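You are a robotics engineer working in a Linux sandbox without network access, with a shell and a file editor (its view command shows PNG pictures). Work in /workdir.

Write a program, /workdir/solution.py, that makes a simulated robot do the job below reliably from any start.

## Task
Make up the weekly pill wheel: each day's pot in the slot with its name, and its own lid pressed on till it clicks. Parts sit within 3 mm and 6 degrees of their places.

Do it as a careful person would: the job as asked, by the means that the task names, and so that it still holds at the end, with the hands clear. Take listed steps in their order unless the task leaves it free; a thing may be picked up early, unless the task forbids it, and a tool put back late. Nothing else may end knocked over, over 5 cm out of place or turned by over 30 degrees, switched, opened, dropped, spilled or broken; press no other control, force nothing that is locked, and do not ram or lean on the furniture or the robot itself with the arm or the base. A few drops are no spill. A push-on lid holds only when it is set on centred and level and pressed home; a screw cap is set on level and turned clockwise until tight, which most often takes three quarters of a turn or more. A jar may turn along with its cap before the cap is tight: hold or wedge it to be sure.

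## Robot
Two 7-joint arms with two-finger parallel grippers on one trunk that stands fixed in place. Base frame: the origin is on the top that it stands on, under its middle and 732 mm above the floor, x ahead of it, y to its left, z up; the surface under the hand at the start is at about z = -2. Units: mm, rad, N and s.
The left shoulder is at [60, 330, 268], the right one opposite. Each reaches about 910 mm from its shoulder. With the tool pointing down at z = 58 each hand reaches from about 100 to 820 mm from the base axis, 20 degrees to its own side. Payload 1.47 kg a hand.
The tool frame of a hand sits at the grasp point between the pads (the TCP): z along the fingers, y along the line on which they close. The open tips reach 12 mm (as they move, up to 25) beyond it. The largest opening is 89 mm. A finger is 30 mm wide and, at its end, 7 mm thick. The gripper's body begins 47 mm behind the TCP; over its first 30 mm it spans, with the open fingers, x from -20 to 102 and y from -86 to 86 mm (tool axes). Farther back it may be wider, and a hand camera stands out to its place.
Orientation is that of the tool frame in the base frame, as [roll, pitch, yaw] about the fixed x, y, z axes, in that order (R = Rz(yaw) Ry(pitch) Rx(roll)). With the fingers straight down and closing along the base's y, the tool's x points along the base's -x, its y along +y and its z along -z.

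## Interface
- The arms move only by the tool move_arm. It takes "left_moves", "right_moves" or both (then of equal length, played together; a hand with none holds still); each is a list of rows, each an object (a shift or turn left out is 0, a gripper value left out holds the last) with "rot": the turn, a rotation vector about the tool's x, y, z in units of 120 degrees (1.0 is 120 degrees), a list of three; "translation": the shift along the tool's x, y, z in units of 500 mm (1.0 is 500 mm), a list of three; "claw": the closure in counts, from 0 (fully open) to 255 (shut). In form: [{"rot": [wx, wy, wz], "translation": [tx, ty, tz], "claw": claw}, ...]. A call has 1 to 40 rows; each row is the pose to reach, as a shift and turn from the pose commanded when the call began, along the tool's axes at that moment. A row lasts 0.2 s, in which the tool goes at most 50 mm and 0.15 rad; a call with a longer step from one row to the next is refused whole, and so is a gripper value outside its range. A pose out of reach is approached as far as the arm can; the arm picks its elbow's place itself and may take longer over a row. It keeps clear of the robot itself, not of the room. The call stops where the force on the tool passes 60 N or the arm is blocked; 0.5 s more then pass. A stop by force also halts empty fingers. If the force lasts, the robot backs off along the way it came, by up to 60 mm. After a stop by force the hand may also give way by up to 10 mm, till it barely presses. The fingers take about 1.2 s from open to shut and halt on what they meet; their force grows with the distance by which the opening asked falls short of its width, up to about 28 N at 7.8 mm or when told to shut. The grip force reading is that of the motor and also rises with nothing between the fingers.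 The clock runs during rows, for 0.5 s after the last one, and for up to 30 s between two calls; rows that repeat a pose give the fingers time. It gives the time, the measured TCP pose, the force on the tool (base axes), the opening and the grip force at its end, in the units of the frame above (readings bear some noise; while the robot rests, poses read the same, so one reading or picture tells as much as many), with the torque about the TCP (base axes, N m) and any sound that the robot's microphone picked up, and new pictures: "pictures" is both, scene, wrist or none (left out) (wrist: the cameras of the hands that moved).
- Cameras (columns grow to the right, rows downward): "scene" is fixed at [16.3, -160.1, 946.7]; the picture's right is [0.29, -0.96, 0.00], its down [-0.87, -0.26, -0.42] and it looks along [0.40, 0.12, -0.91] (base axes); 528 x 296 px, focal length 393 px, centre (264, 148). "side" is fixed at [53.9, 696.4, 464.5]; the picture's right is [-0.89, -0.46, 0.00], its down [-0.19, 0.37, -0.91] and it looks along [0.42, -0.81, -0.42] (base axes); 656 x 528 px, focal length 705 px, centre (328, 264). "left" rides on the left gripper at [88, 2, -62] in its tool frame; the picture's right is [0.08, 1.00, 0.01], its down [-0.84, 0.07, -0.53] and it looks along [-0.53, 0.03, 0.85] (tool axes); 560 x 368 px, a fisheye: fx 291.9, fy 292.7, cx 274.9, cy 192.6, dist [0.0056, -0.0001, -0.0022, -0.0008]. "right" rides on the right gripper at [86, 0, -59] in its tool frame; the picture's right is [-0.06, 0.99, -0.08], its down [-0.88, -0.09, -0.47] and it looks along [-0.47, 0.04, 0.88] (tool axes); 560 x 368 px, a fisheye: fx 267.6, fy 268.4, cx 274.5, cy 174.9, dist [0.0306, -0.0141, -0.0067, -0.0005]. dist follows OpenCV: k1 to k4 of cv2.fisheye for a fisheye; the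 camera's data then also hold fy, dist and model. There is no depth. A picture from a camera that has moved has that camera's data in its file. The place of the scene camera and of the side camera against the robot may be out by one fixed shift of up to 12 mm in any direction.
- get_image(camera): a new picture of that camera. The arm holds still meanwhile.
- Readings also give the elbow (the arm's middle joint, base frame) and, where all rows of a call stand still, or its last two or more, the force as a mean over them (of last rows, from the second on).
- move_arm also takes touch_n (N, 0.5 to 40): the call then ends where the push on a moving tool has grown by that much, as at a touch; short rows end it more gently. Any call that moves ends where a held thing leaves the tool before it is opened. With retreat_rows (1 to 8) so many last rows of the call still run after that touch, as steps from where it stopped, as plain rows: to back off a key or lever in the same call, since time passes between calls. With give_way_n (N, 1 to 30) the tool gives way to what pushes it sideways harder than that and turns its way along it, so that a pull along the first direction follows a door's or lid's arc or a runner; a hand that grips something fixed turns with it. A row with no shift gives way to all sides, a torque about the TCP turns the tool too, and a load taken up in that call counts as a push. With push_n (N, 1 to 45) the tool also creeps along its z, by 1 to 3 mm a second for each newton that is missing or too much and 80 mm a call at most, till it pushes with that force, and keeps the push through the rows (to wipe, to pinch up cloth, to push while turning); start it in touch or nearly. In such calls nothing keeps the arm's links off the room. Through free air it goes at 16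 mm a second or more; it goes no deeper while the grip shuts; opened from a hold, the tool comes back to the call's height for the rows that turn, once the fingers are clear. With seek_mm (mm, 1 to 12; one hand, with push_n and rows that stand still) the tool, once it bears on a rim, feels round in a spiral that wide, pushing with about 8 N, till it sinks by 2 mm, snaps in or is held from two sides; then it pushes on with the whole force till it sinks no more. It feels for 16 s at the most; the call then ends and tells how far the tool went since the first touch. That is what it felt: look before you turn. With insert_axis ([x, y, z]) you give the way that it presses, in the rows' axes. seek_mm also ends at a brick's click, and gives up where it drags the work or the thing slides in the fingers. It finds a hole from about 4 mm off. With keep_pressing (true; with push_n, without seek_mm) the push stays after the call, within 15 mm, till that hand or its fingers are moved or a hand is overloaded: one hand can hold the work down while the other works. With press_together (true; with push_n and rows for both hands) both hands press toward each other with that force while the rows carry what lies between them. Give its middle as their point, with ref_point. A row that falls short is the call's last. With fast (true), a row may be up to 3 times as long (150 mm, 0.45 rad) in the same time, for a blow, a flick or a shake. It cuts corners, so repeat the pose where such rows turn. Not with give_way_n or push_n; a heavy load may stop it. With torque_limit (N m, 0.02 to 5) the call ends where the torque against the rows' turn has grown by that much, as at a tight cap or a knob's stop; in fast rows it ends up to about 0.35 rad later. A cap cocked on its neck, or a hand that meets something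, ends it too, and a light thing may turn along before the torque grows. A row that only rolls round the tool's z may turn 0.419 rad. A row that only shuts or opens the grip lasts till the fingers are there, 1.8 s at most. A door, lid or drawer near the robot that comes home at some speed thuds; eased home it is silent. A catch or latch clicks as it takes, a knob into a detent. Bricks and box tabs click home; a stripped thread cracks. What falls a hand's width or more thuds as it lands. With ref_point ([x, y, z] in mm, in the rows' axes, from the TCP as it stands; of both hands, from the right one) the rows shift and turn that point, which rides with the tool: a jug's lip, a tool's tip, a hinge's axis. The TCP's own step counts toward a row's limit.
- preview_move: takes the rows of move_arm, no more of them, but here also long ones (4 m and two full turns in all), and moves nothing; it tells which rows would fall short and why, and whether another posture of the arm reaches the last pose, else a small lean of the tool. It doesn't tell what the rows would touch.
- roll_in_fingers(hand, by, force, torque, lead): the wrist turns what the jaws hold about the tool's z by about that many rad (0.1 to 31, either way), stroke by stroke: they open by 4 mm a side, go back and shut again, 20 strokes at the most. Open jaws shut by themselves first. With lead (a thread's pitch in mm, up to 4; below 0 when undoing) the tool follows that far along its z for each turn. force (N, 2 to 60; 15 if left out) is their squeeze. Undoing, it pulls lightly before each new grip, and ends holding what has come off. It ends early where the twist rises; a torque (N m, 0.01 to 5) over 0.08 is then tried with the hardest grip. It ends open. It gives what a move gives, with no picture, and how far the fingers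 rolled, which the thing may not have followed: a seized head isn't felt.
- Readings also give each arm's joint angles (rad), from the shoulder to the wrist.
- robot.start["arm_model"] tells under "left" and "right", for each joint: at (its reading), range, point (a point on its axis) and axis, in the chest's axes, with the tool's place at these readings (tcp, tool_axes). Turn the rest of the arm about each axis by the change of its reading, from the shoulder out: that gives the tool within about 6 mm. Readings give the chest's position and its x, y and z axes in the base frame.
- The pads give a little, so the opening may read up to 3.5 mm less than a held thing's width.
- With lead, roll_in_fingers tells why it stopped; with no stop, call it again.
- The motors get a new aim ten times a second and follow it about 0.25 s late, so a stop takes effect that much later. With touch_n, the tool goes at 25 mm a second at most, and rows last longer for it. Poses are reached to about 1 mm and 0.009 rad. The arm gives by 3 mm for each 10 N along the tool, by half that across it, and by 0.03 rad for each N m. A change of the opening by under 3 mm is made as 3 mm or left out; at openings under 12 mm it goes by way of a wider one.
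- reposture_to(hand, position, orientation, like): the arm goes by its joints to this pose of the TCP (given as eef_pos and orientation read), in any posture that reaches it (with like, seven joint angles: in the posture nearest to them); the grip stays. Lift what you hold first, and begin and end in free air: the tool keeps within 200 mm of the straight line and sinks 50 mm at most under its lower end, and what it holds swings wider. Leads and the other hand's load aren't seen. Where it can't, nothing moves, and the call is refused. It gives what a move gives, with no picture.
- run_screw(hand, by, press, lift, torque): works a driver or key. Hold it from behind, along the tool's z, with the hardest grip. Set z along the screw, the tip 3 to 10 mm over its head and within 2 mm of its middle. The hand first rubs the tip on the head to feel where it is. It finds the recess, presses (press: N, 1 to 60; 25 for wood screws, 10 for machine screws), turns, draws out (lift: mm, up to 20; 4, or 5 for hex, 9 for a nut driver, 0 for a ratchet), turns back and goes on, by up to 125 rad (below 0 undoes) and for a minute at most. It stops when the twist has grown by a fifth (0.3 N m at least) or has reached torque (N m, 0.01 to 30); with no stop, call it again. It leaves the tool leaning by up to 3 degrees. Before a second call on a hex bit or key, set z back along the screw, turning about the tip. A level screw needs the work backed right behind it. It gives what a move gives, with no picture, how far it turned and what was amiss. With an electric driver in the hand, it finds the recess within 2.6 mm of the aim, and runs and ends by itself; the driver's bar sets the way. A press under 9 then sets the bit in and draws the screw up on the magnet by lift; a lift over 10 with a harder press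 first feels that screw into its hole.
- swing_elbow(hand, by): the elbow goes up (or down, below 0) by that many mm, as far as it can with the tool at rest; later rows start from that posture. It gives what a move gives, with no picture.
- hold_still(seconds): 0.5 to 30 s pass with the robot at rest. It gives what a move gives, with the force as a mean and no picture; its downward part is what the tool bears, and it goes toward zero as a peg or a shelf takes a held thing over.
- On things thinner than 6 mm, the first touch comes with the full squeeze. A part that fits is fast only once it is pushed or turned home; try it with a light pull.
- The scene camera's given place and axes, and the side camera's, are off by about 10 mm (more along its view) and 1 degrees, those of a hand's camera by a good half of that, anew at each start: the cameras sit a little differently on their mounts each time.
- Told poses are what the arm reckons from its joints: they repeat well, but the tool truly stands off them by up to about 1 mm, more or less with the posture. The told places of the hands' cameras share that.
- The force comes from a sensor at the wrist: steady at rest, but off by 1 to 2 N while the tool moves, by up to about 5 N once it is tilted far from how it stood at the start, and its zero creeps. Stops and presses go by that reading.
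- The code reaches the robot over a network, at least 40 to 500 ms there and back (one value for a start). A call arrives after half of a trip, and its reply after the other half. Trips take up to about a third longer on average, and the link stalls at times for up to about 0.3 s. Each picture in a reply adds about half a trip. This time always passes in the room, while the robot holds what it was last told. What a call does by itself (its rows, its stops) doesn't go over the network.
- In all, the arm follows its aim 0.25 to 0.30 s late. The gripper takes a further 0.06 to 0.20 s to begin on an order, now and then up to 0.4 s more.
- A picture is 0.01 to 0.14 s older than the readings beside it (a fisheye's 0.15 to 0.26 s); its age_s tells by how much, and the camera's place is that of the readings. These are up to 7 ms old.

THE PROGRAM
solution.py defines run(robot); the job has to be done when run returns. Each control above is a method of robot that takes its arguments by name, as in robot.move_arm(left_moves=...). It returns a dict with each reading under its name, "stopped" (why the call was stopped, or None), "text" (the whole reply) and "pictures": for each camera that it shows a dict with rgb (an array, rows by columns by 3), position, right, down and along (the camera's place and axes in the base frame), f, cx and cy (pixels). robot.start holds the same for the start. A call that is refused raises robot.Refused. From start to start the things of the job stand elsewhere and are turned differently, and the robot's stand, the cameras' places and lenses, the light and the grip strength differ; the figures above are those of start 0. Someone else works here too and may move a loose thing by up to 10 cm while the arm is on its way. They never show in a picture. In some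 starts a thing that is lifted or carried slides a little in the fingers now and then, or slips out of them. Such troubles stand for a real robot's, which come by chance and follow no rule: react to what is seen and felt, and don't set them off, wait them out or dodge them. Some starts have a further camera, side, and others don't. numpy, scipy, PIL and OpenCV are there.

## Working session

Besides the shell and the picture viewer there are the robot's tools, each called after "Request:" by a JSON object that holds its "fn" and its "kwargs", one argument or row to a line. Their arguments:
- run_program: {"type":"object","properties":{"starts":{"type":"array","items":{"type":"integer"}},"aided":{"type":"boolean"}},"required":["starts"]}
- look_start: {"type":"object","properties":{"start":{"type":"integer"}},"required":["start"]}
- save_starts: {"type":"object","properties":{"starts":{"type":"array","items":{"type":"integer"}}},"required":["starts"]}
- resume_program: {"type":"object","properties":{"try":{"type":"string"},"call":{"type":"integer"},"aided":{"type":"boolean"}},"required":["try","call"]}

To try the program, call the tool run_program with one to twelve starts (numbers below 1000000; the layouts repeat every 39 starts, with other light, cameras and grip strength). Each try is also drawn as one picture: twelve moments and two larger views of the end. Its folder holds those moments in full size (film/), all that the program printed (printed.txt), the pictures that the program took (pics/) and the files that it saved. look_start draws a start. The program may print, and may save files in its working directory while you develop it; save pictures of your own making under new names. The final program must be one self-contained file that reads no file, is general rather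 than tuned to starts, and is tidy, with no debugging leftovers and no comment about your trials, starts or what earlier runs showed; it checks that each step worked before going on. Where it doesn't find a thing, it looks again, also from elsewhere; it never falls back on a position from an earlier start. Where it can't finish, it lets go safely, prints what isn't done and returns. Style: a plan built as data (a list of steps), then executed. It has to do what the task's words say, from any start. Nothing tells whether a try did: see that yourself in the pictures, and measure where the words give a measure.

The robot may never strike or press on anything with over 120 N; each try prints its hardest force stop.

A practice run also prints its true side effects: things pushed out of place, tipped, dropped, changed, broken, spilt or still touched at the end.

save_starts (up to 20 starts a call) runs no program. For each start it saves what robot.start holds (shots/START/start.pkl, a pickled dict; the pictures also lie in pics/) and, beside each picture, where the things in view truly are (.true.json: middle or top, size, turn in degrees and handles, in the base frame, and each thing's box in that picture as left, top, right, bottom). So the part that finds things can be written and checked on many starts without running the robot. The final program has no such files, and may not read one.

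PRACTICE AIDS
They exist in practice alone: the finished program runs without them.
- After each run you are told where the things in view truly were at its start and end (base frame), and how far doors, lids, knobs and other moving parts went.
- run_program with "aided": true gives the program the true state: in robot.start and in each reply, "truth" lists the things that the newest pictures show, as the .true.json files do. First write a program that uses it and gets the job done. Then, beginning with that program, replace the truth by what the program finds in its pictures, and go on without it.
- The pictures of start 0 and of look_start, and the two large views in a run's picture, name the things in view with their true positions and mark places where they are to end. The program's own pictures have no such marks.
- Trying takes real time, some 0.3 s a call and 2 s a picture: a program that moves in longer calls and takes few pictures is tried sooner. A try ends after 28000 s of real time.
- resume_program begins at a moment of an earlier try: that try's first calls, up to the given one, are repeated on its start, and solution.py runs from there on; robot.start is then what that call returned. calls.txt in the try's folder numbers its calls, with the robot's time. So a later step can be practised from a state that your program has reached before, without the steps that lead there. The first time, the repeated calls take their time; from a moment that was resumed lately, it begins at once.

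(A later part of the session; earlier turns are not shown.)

```bash
cd /workdir; ls runs/003_start0 runs/003_start0/pics; grep -v "^left_\|^right_\|^chest\|^clock" runs/003_start0/printed.txt | cut -c1-230 | head -70; head -5 runs/003_start0/calls.txt | cut -c1-300
```

```text
runs/003_start0:
calls.txt
film
film.png
log.pkl
pics
printed.txt
solution.py

runs/003_start0/pics:
000_left.json
000_left.png
000_right.json
000_right.png
000_scene.json
000_scene.png
000_side.json
000_side.png
003_left.json
003_left.png
006_left.json
006_left.png
008_left.json
008_left.png
011_left.json
011_left.png
013_left.json
013_left.png
015_left.json
015_left.png
018_left.json
018_left.png
019_side.json
019_side.png
022_left.json
022_left.png
024_left.json
024_left.png
027_left.json
027_left.png
029_left.json
029_left.png
032_left.json
032_left.png
033_side.json
033_side.png
037_right.json
037_right.png
039_right.json
039_right.png
041_right.json
041_right.png
044_right.json
044_right.png
046_right.json
046_right.png
048_right.json
048_right.png
052_right.json
052_right.png
056_right.json
056_right.png
060_right.json
060_right.png
064_right.json
064_right.png
068_right.json
068_right.png
072_right.json
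072_right.png
075_side.json
075_side.png
<class 'list'> [{'name': 'pill wheel base', 'centre': [364.0, -32.0, 15.0], 'size': [180.0, 180.0, 34.0], 'yaw': -81.0, 'tilt': 0, 'foot_top_z': [-2.0, 32.0]}, {'name': 'monday pot', 'centre': [397.0, 291.0, 20.0], 'size': [53.0, 
right go [ 330. -420.  280.] err [ 0.2  0.9 -0.3] [ 0.07 -0.06 -0.11] F [-0.1, -0.1, 0.1] w 88.9 0.0 q [ 0.62 -0.92 -0.65  2.44 -0.5   1.51 -2.17] t 2.6 None
left go [364. -32. 200.] err [-0.8  0.3 -0.5] [0.03 0.11 0.09] F [-0.2, 0.1, -0.1] w 88.9 0.1 q [ 0.96  0.04 -0.09  2.08  0.    1.02 -2.27] t 4.6 None
taken
dict_keys(['stopped', 'text', 'taken', 'truth', 'pictures'])
left joints allow a turn about the tool's z of: [0.698, -5.236]
left go [384. -32. 110.] err [ 1.5 -0.3  0.2] [0.03 0.11 0.09] F [0.0, 0.1, -0.1] w 88.9 0.1 q [ 0.92  0.22 -0.09  2.14  0.03  0.79 -2.32] t 6.1 None
left go [364. -12. 110.] err [-0.4  0.3  0.3] [-0.11 -0.32 -0.13] F [0.0, 0.0, 0.1] w 88.9 0.1 q [ 1.02  0.13 -0.18  2.26  0.03  0.75 -0.75] t 9.6 None
left go [344. -32. 110.] err [ 0.2  0.1 -0.3] [ 0.32 -0.   -0.23] F [-0.1, 0.1, 0.0] w 88.9 0.2 q [ 1.23  0.15 -0.33  2.24  0.06  0.77  0.86] t 13.2 None
left go [364. -52. 110.] err [-0.3  0.1  0.3] [-0.    0.09  0.07] F [-0.1, 0.1, -0.2] w 88.9 0.1 q [ 1.38  0.24 -0.5   2.13  0.17  0.8   2.35] t 16.7 None
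left go [364. -82.  60.] err [-0.2 -0.9  0.1] [-0.    0.09  0.01] F [0.1, -0.1, 0.1] w 88.9 0.0 q [ 1.35  0.42 -0.43  2.06  0.26  0.72  2.32] t 18.0 None
left go [364. -32.  60.] err [-0.6  0.3 -0.3] [-0.11  0.09  0.01] F [0.0, -0.1, 0.0] w 88.9 0.1 q [ 1.34  0.31 -0.46  2.22  0.23  0.65  2.28] t 19.3 None
left go [363.4 -31.7  99.7] err [0.7 0.4 0.8] [-0.17 -0.18  0.12] F [0.3, -0.2, -0.1] w 88.9 0.1 q [ 1.36  0.21 -0.5   2.21  0.15  0.74  2.33] t 20.3 None
left go [333.  37.  70.] err [-0.2 -0.8 -0.5] [-0.    0.03  0.13] F [-0.1, -0.2, 0.2] w 88.9 0.0 q [ 1.35  0.07 -0.52  2.49  0.06  0.59  2.35] t 21.7 None
left go [333. 107.  60.] err [ 0.3  0.5 -0.3] [-0.   -0.02 -0.1 ] F [0.0, -0.3, -0.2] w 88.9 0.0 q [ 1.25 -0.06 -0.58  2.67 -0.07  0.53  2.31] t 23.0 None
left go [323. 117.  60.] err [ 0.1  0.3 -0.3] [-0.21 -0.11 -0.  ] F [0.2, -0.3, -0.2] w 88.9 0.1 q [ 1.4  -0.13 -0.76  2.72 -0.18  0.52  0.8 ] t 26.6 None
left go [333. 127.  60.] err [-0.4 -0.1 -0.4] [ 0.4   0.02 -0.24] F [0.1, -0.4, 0.1] w 88.9 0.1 q [ 1.58 -0.15 -0.97  2.7  -0.25  0.55 -0.74] t 30.1 None
left go [343. 117.  60.] err [ 0.4 -0.5  0.1] [-0.09 -0.    0.02] F [-0.1, 0.1, -0.1] w 88.9 0.0 q [ 1.96 -0.2  -1.37  2.65 -0.37  0.56 -2.23] t 33.6 None
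left go [330. 420. 280.] err [-0.5  1.   0.6] [-0.07 -0.06  0.11] F [-0.3, -0.5, -0.2] w 88.9 0.0 q [ 0.82 -1.05 -0.73  2.42 -0.62  1.62 -2.04] t 36.6 None
right go [ 346. -198.  120.] err [-0.6 -1.1 -0.3] [-0.09  0.29 -0.09] F [-0.2, -0.2, 0.3] w 88.9 0.0 q [ 1.18 -0.48 -0.78  2.72 -0.45  0.84 -2.36] t 39.5 None
right go [ 346. -198.   50.] err [-0.3 -0.2 -0.2] [-0.09 -0.    0.32] F [-0.4, 0.2, 0.2] w 88.9 0.0 q [ 1.32 -0.22 -0.96  2.79 -0.37  0.51 -2.45] t 40.9 None
right go [ 336. -208.   50.] err [ 0.3 -0.2 -0.2] [-0.23 -0.09 -0.1 ] F [0.0, -0.1, 0.2] w 88.9 0.0 q [ 0.99 -0.21 -0.63  2.84 -0.27  0.49 -0.96] t 44.4 None
right go [ 326. -198.   50.] err [-0.1  0.   0.5] [ 0.09 -0.   -0.11] F [-0.1, -0.1, 0.4] w 88.9 0.1 q [ 0.79 -0.21 -0.37  2.86 -0.16  0.48  0.57] t 47.9 None
right go [ 336. -188.   50.] err [-0.2  0.2  0.1] [ 0.11 -0.02 -0.01] F [-0.3, -0.1, 0.1] w 88.9 0.0 q [ 0.58 -0.15 -0.11  2.82 -0.04  0.48  2.07] t 51.4 None
right go [ 336. -118.   50.] err [-0.3  0.7 -0.3] [ 0.   -0.02  0.16] F [-0.1, -0.1, 0.3] w 88.9 0.0 q [ 0.66 -0.03 -0.    2.69  0.    0.49  2.22] t 52.7 None
right go [ 400. -210.   80.] err [-0.5  0.   0.2] [ 0.11 -0.02  0.16] F [-0.1, -0.1, 0.4] w 88.9 0.2 q [ 0.5  -0.09 -0.16  2.63 -0.02  0.61  1.92] t 54.8 None
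right go [ 400. -210.   40.] err [ 0.4 -0.1  0.2] [ 0.    0.09 -0.41] F [-0.4, -0.1, 0.4] w 88.9 0.0 q [ 0.5   0.04 -0.16  2.64  0.02  0.46  1.9 ] t 57.0 None
right go [ 400. -210.   10.] err [ 0.8  0.  27.2] [ 0.    0.21 -0.41] F [-0.2, 0.2, 0.7] w 88.9 0.1 q [ 0.5   0.05 -0.16  2.64  0.02  0.46  1.9 ] t 58.9 stopped in row 6 (right hand): the force on the tool changed by as much as wa
right joints allow a turn about the tool's z of: [1.047, -4.887]
stopped in row 6 (right hand): the force on the tool changed by as much as was asked; the commanded pose now lies on the row's line, as far along as the tool got
right go [ 400. -210.   40.] err [-0.4 -0.5  0. ] [ 0.17 -0.32  0.33] F [-0.3, 0.3, 0.3] w 54.0 0.0 q [ 0.5   0.03 -0.16  2.65  0.01  0.45  1.89] t 61.7 None
right go [ 400. -210.   10.] err [ 0.1 -0.6 16.1] [ 0.17 -0.32  0.33] F [0.1, 0.2, 0.8] w 54.0 0.0 q [ 0.49  0.08 -0.15  2.65  0.04  0.4   1.88] t 65.9 stopped in row 18 (right hand): the force on the tool changed by as much as wa
right joints allow a turn about the tool's z of: [1.222, -5.061]
stopped in row 18 (right hand): the force on the tool changed by as much as was asked; the commanded pose now lies on the row's line, as far along as the tool got
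right go [ 400. -210.   40.] err [ 0.4 -0.4 -0.2] [-0.52  0.09 -0.18] F [0.1, 0.0, 0.2] w 29.9 0.1 q [ 0.5   0.04 -0.16  2.64 -0.    0.47  1.92] t 67.9 None
right go [ 400. -210.   10.] err [ 0.1 -0.1 18.9] [ 0.    0.32 -0.18] F [-0.6, 0.3, 0.9] w 29.9 0.1 q [ 0.49  0.08 -0.15  2.64  0.03  0.43  1.89] t 71.5 stopped in row 15 (right hand): the force on the tool changed by as much as w
right joints allow a turn about the tool's z of: [1.222, -4.887]
stopped in row 15 (right hand): the force on the tool changed by as much as was asked; the commanded pose now lies on the row's line, as far along as the tool got
right go [ 400. -210.   40.] err [-0.2 -0.2 -0.5] [ 0.11 -0.09 -0.18] F [-0.1, 0.1, 0.2] w 18.7 0.1 q [ 0.49  0.04 -0.15  2.65  0.01  0.46  1.9 ] t 73.5 None
right go [ 400. -210.   10.] err [-0.2  0.2 19.1] [ 0.11 -0.21 -0.18] F [0.0, 0.3, 0.6] w 18.7 0.0 q [ 0.49  0.07 -0.15  2.65  0.03  0.42  1.89] t 76.8 stopped in row 13 (right hand): the force on the tool changed by as much as wa
right joints allow a turn about the tool's z of: [1.222, -4.887]
stopped in row 13 (right hand): the force on the tool changed by as much as was asked; the commanded pose now lies on the row's line, as far along as the tool got
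right go [ 400. -210.   40.] err [-0.6  0.  -0.5] [-0.52  0.2   0.27] F [-0.1, 0.2, 0.1] w 10.8 0.1 q [ 0.49  0.04 -0.15  2.64 -0.    0.47  1.91] t 78.8 None
right go [ 400. -210.   10.] err [ 0.4  0.1 18.9] [-0.    0.32  0.33] F [-0.6, 0.2, 0.9] w 10.8 0.1 q [ 0.49  0.08 -0.15  2.64  0.03  0.43  1.88] t 82.1 stopped in row 13 (right hand): the force on the tool changed by as much as w
right joints allow a turn about the tool's z of: [1.222, -4.887]
stopped in row 13 (right hand): the force on the tool changed by as much as was asked; the commanded pose now lies on the row's line, as far along as the tool got
right go [ 400. -210.   40.] err [-0.6 -0.4 -0.1] [ 0.11 -0.09 -0.18] F [-0.1, 0.0, 0.1] w 0.0 22.6 q [ 0.49  0.03 -0.15  2.65  0.01  0.46  1.9 ] t 84.1 None
right go [ 400. -210.   10.] err [ 0.   0.5 18. ] [ 0.11 -0.21 -0.18] F [0.3, 0.5, 0.7] w 0.0 23.3 q [ 0.49  0.08 -0.14  2.65  0.03  0.41  1.89] t 87.5 stopped in row 13 (right hand): the force on the tool changed by as much as wa
right joints allow a turn about the tool's z of: [1.222, -5.061]
stopped in row 13 (right hand): the force on the tool changed by as much as was asked; the commanded pose now lies on the row's line, as far along as the tool got
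right go [ 400. -210.  120.] err [ 0.  -0.3  0.1] [ 0.11  0.03 -0.13] F [0.2, 0.0, 0.2] w 0.0 23.3 q [ 0.48 -0.2  -0.14  2.59 -0.04  0.75  1.94] t 88.7 None
1 2.6 s move_arm
2 4.6 s move_arm
3 4.7 s get_image
4 6.1 s move_arm
5 6.2 s get_image
```

```bash
cd /workdir; cat > mont.py <<'E'
import cv2,sys,numpy as np
def mont(ims,cols,out,s=1):
    ims=[cv2.imread(i) if isinstance(i,str) else i for i in ims]
    ims=[cv2.resize(i,None,fx=s,fy=s,interpolation=cv2.INTER_CUBIC if s>=1 else cv2.INTER_AREA) for i in ims]
    H=max(i.shape[0] for i in ims); W=max(i.shape[1] for i in ims)
    rows=(len(ims)+cols-1)//cols; M=np.zeros((rows*H,cols*W,3),np.uint8)
    for k,i in enumerate(ims): M[k//cols*H:k//cols*H+i.shape[0],k%cols*W:k%cols*W+i.shape[1]]=i
    cv2.imwrite(out,M)
if __name__=='__main__': mont(sys.argv[4:],int(sys.argv[2]),sys.argv[1],float(sys.argv[3]))
E
P=runs/003_start0/pics; python3 mont.py v/a.png 2 1.4 $P/006_left.png $P/015_left.png $P/022_left.png $P/027_left.png $P/039_right.png $P/048_right.png $P/060_right.png $P/072_right.png
```

```text
(no output)
```

View /workdir/v/a.png

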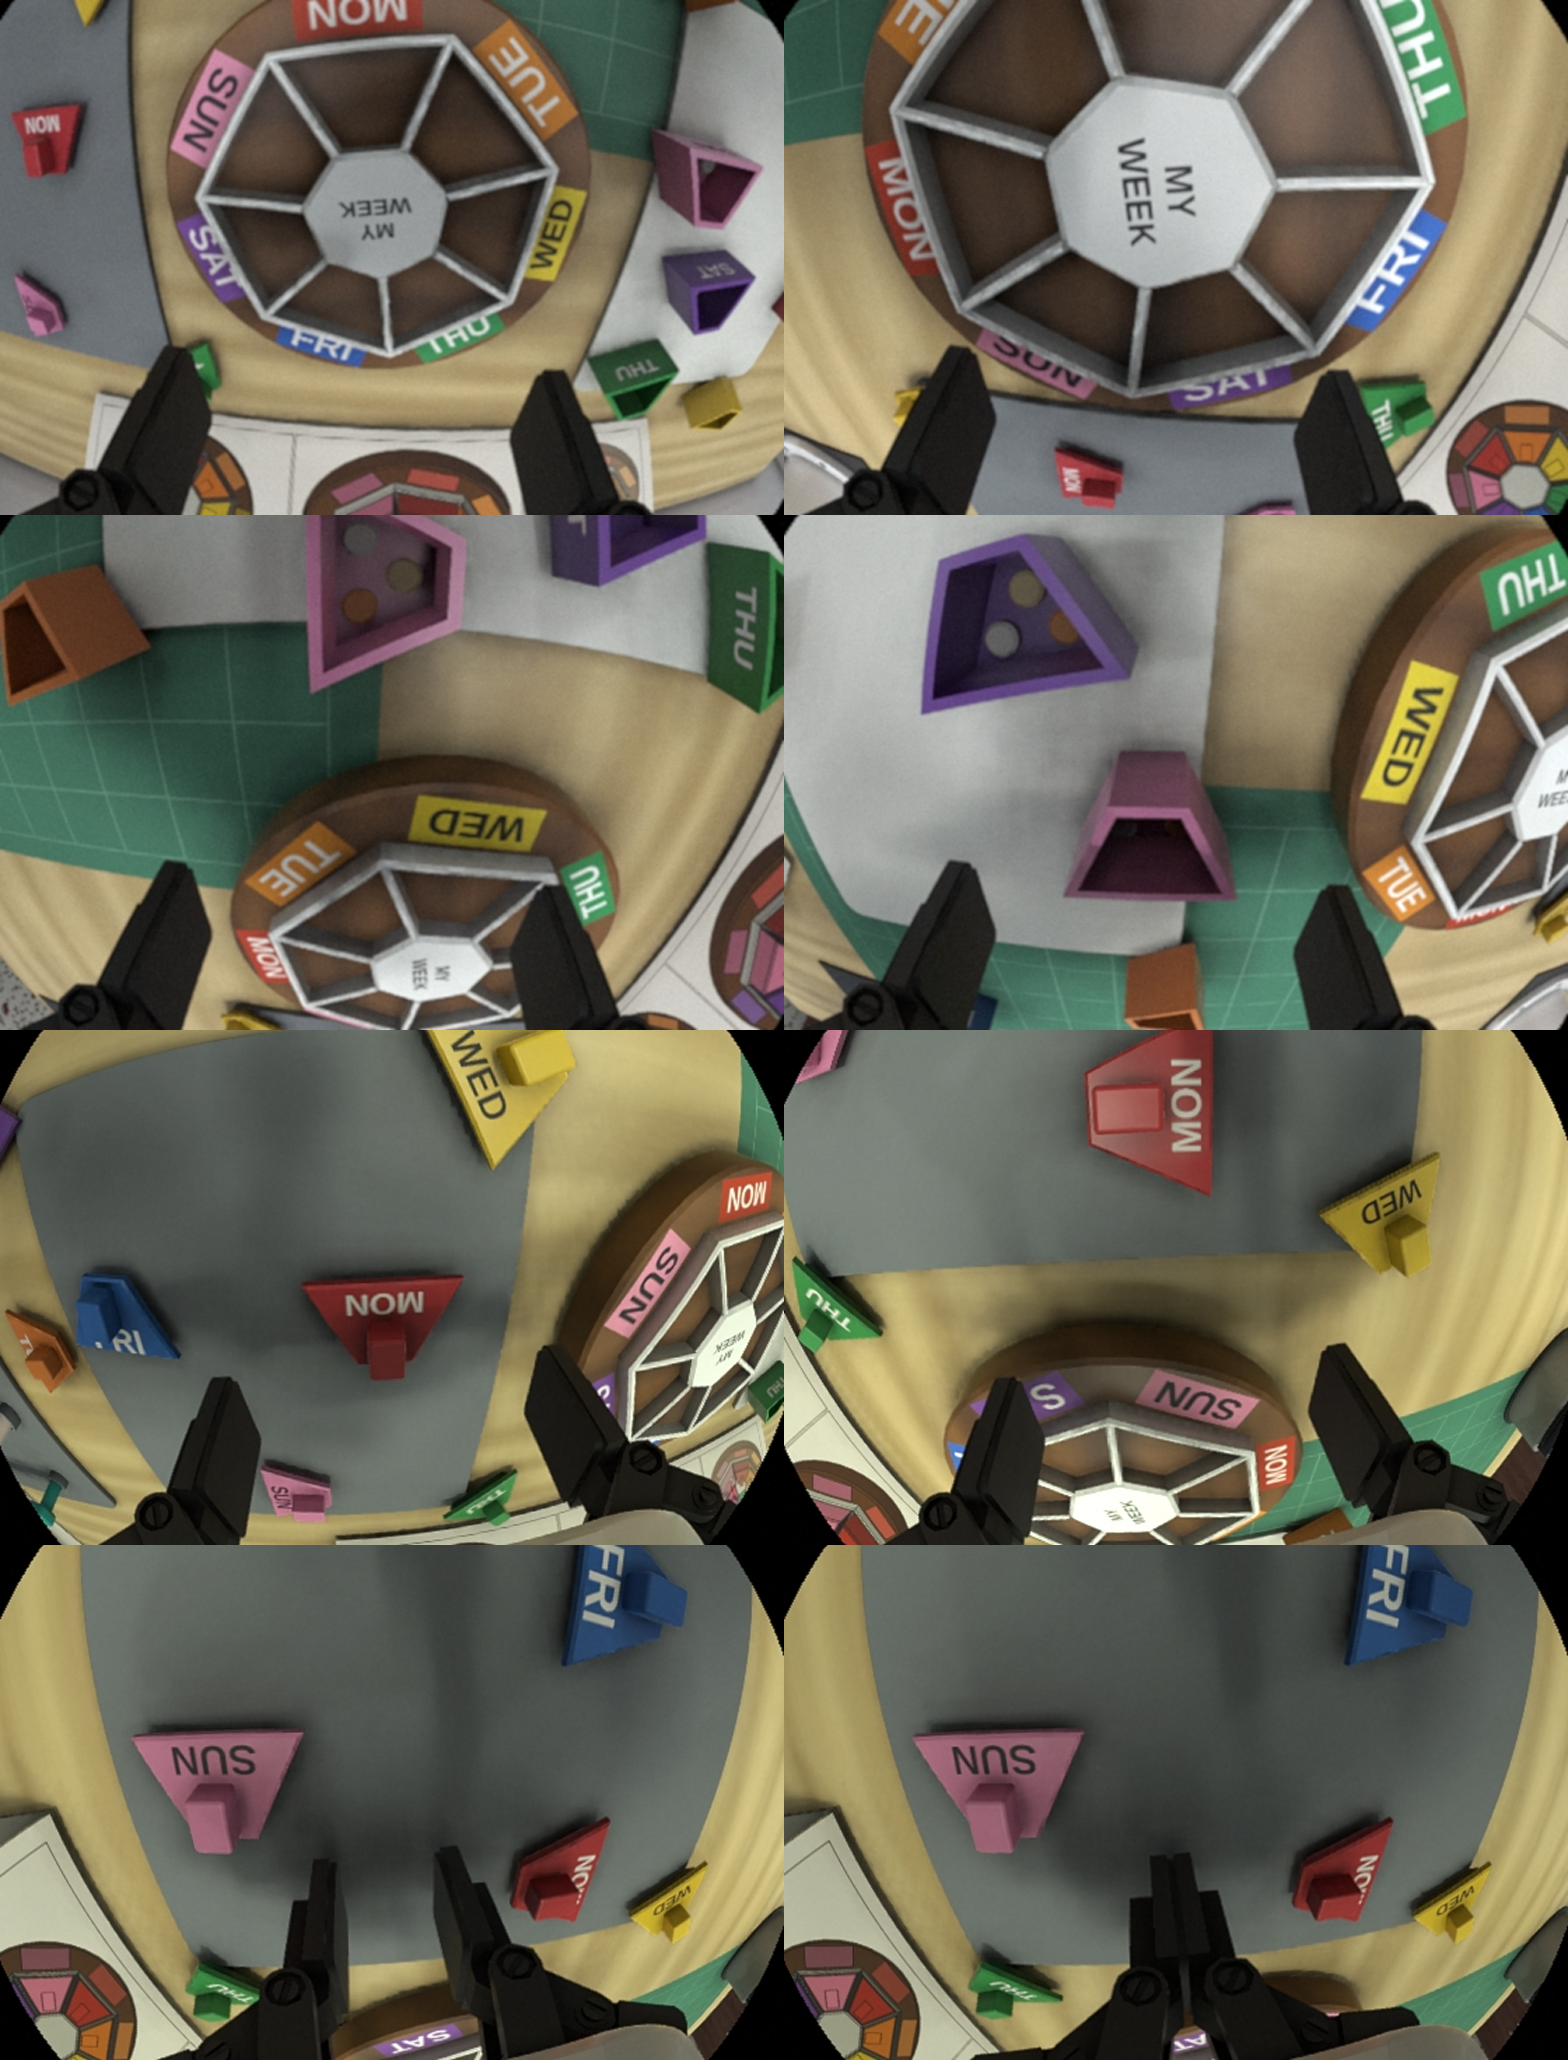

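```bash
cd /workdir; P=runs/003_start0/pics; python3 - <<'E'
import cv2
from mont import mont
P='runs/003_start0/pics/'
def c(f,l,t,r,b,g=1): 
    im=cv2.imread(P+f)[t:b,l:r]
    return ((im/255.)**g*255).astype('uint8')
mont([c('015_left.png',60,40,260,200),c('018_left.png',180,60,380,220),c('022_left.png',180,0,380,160),c('072_right.png',180,208,380,368,0.45),c('041_right.png',180,130,380,290,0.7),c('044_right.png',180,130,380,290,0.7)],2,'v/a.png',4)
mont([P+'033_side.png',P+'075_side.png'],2,'v/b.png',1.2)
E
```

```text
(no output)
```

View /workdir/v/a.png

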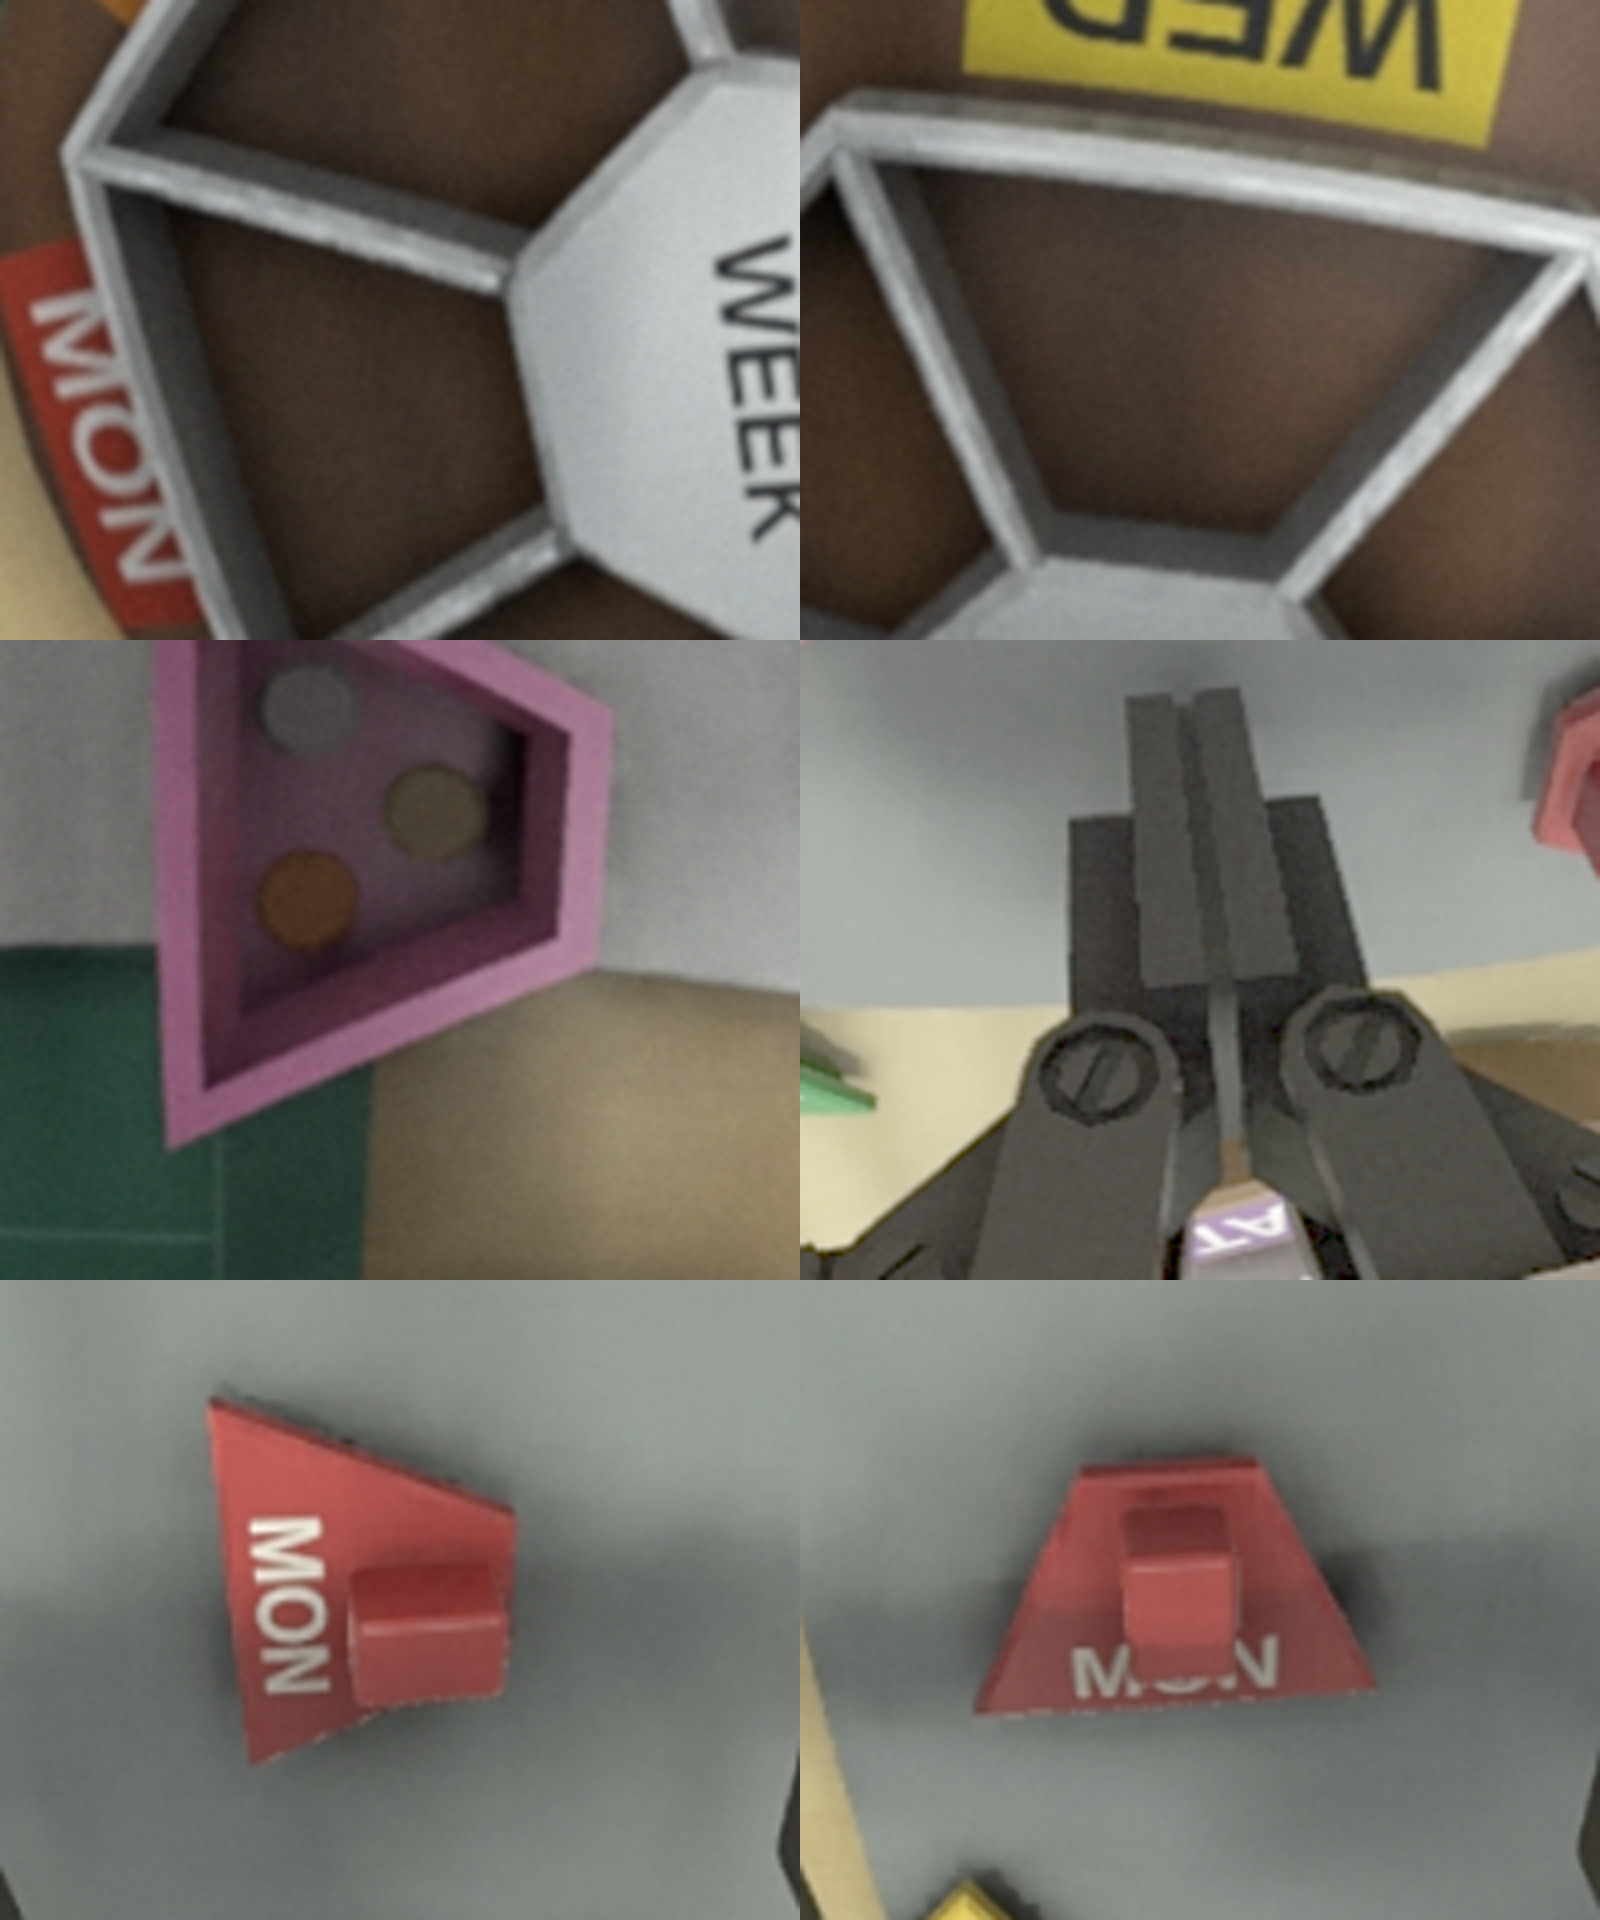

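View /workdir/v/b.png

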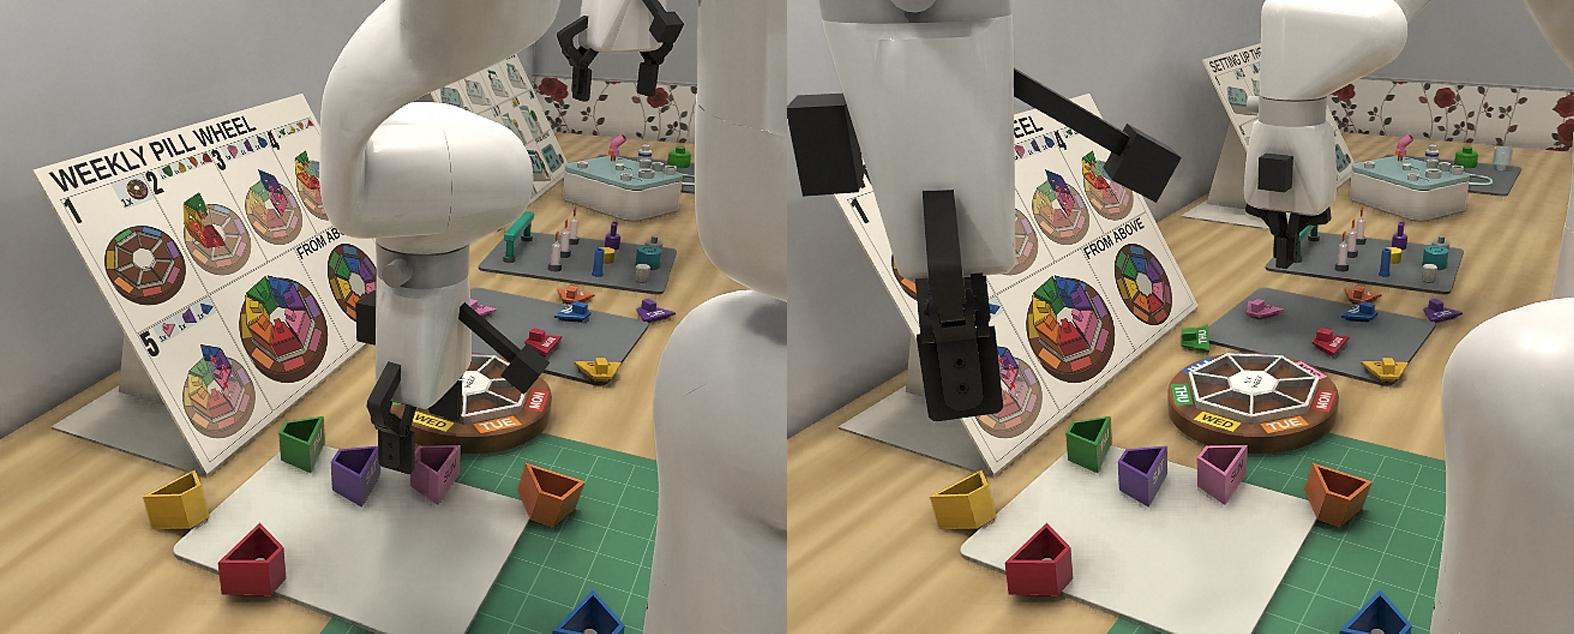

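```bash
cd /workdir; cat > dev/geo0.py <<'E'
import math, pickle, numpy as np, cv2
from scipy.spatial.transform import Rotation as Rot
from scipy.optimize import least_squares
def pose(R=np.eye(3),p=(0,0,0)):
    M=np.eye(4); M[:3,:3]=R; M[:3,3]=p; return M
def twist(v): return pose(Rot.from_rotvec(v[3:6]).as_matrix(),v[:3])
def rz(a): return Rot.from_rotvec([0,0,a]).as_matrix()
def app(M,P): return P@M[:3,:3].T+M[:3,3]
inv=np.linalg.inv
class View:
    def __init__(s,pic):
        s.rgb=pic['rgb']; R=np.column_stack([pic['right'],pic['down'],pic['along']]); u,_,vt=np.linalg.svd(R)
        s.told=pose(u@vt,pic['position']); s.M=s.told.copy()
        s.f=np.array([pic['f'],pic.get('fy',pic['f'])]); s.c=np.array([pic['cx'],pic['cy']]); s.k=pic.get('dist') if pic.get('model')=='fisheye' else None
        s.img=cv2.GaussianBlur(s.rgb.astype(np.float32),(0,0),0.7)
    def proj(s,P,M=None):
        M=s.M if M is None else M
        Q=(P-M[:3,3])@M[:3,:3]
        if s.k is None: return Q[...,:2]/Q[...,2:]*s.f+s.c
        r=np.hypot(Q[...,0],Q[...,1])+1e-9; t=np.arctan2(r,Q[...,2]); t2=t*t; k=s.k
        return Q[...,:2]*(t*(1+t2*(k[0]+t2*(k[1]+t2*(k[2]+t2*k[3]))))/r)[...,None]*s.f+s.c
    def sample(s,uv,img=None):
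        uv=uv.astype(np.float32); return cv2.remap(s.img if img is None else img,uv[...,0],uv[...,1],cv2.INTER_LINEAR)
def load(path):
    log=pickle.load(open(path,'rb')); out=[]
    for e in log:
        v=View(e['reply']['pictures'][e['cam']]); v.e=e; v.tag=e['tag']; v.cam=e['cam']; out.append(v)
    return out
def rect(v,M,half,res):
    g=np.arange(-half,half+1e-6,res); X,Y=np.meshgrid(g,-g)
    return v.sample(v.proj(app(M,np.dstack([X,Y,0*X]))),v.rgb)
E
python3 - <<'E'
import sys; sys.path.insert(0,'dev')
from geo0 import *
from mont import mont
V=load('runs/003_start0/log.pkl')
ims=[]
for v in V[1:5]:
    im=rect(v,pose(rz(math.radians(-171)),[364,-32,18]),100,0.25)[...,::-1].copy()
    for k in range(0,801,40): im[k,::4]=255; im[::4,k]=255
    ims.append(im)
mont(ims,2,'v/a.png')
for v in V:
    if v.cam!='side':
        l=v.e['last']; T=pose(Rot.from_euler('xyz',l[v.cam+'_orientation']).as_matrix(),l[v.cam+'_eef_pos'])
        C=inv(T)@v.told; print(v.cam,C[:3,3].round(2),np.degrees(Rot.from_matrix(C[:3,:3]).as_rotvec()).round(2),v.e['reply']['pictures'][v.cam]['age_s'])
E
```

```text
left [ 87.62   2.68 -63.12] [-25.19 -24.3   82.73] 0.193
left [ 88.12   2.58 -62.92] [-25.18 -24.32  82.67] 0.172
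left [ 87.83   2.65 -63.14] [-25.33 -24.14  82.73] 0.187
left [ 87.51   2.4  -62.81] [-25.43 -24.23  82.7 ] 0.178
left [ 88.     2.61 -63.2 ] [-25.31 -24.38  82.68] 0.193
left [ 88.     2.72 -62.8 ] [-25.31 -24.43  82.66] 0.171
left [ 87.57   2.72 -63.08] [-25.22 -24.31  82.66] 0.183
left [ 88.2    2.16 -63.  ] [-25.28 -24.3   82.76] 0.193
left [ 87.8    2.27 -63.2 ] [-25.28 -24.28  82.69] 0.181
left [ 87.93   2.43 -62.82] [-25.42 -24.27  82.68] 0.196
left [ 87.87   2.65 -63.12] [-25.26 -24.19  82.69] 0.177
left [ 87.8    2.63 -63.4 ] [-25.17 -24.27  82.66] 0.192
right [ 86.1    0.37 -59.07] [-25.14 -19.29  92.54] 0.158
right [ 86.2    0.19 -58.5 ] [-25.28 -19.31  92.5 ] 0.17
right [ 85.97   0.44 -58.74] [-25.29 -19.35  92.48] 0.151
right [ 8.61e+01 -7.00e-02 -5.85e+01] [-25.45 -19.23  92.51] 0.176
right [ 85.88   0.26 -58.57] [-25.31 -19.09  92.48] 0.157
right [ 86.2    0.22 -58.4 ] [-25.35 -19.16  92.52] 0.169
right [ 8.61e+01  7.00e-02 -5.86e+01] [-25.36 -19.18  92.53] 0.151
right [ 85.92  -0.13 -58.66] [-25.34 -19.15  92.56] 0.164
right [ 86.23   0.22 -58.63] [-25.36 -19.19  92.58] 0.169
right [ 86.09   0.33 -58.47] [-25.27 -19.24  92.56] 0.16
right [ 8.613e+01  2.000e-02 -5.863e+01] [-25.31 -19.19  92.54] 0.163
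right [ 86.08   0.33 -58.67] [-25.27 -19.23  92.55] 0.177
```

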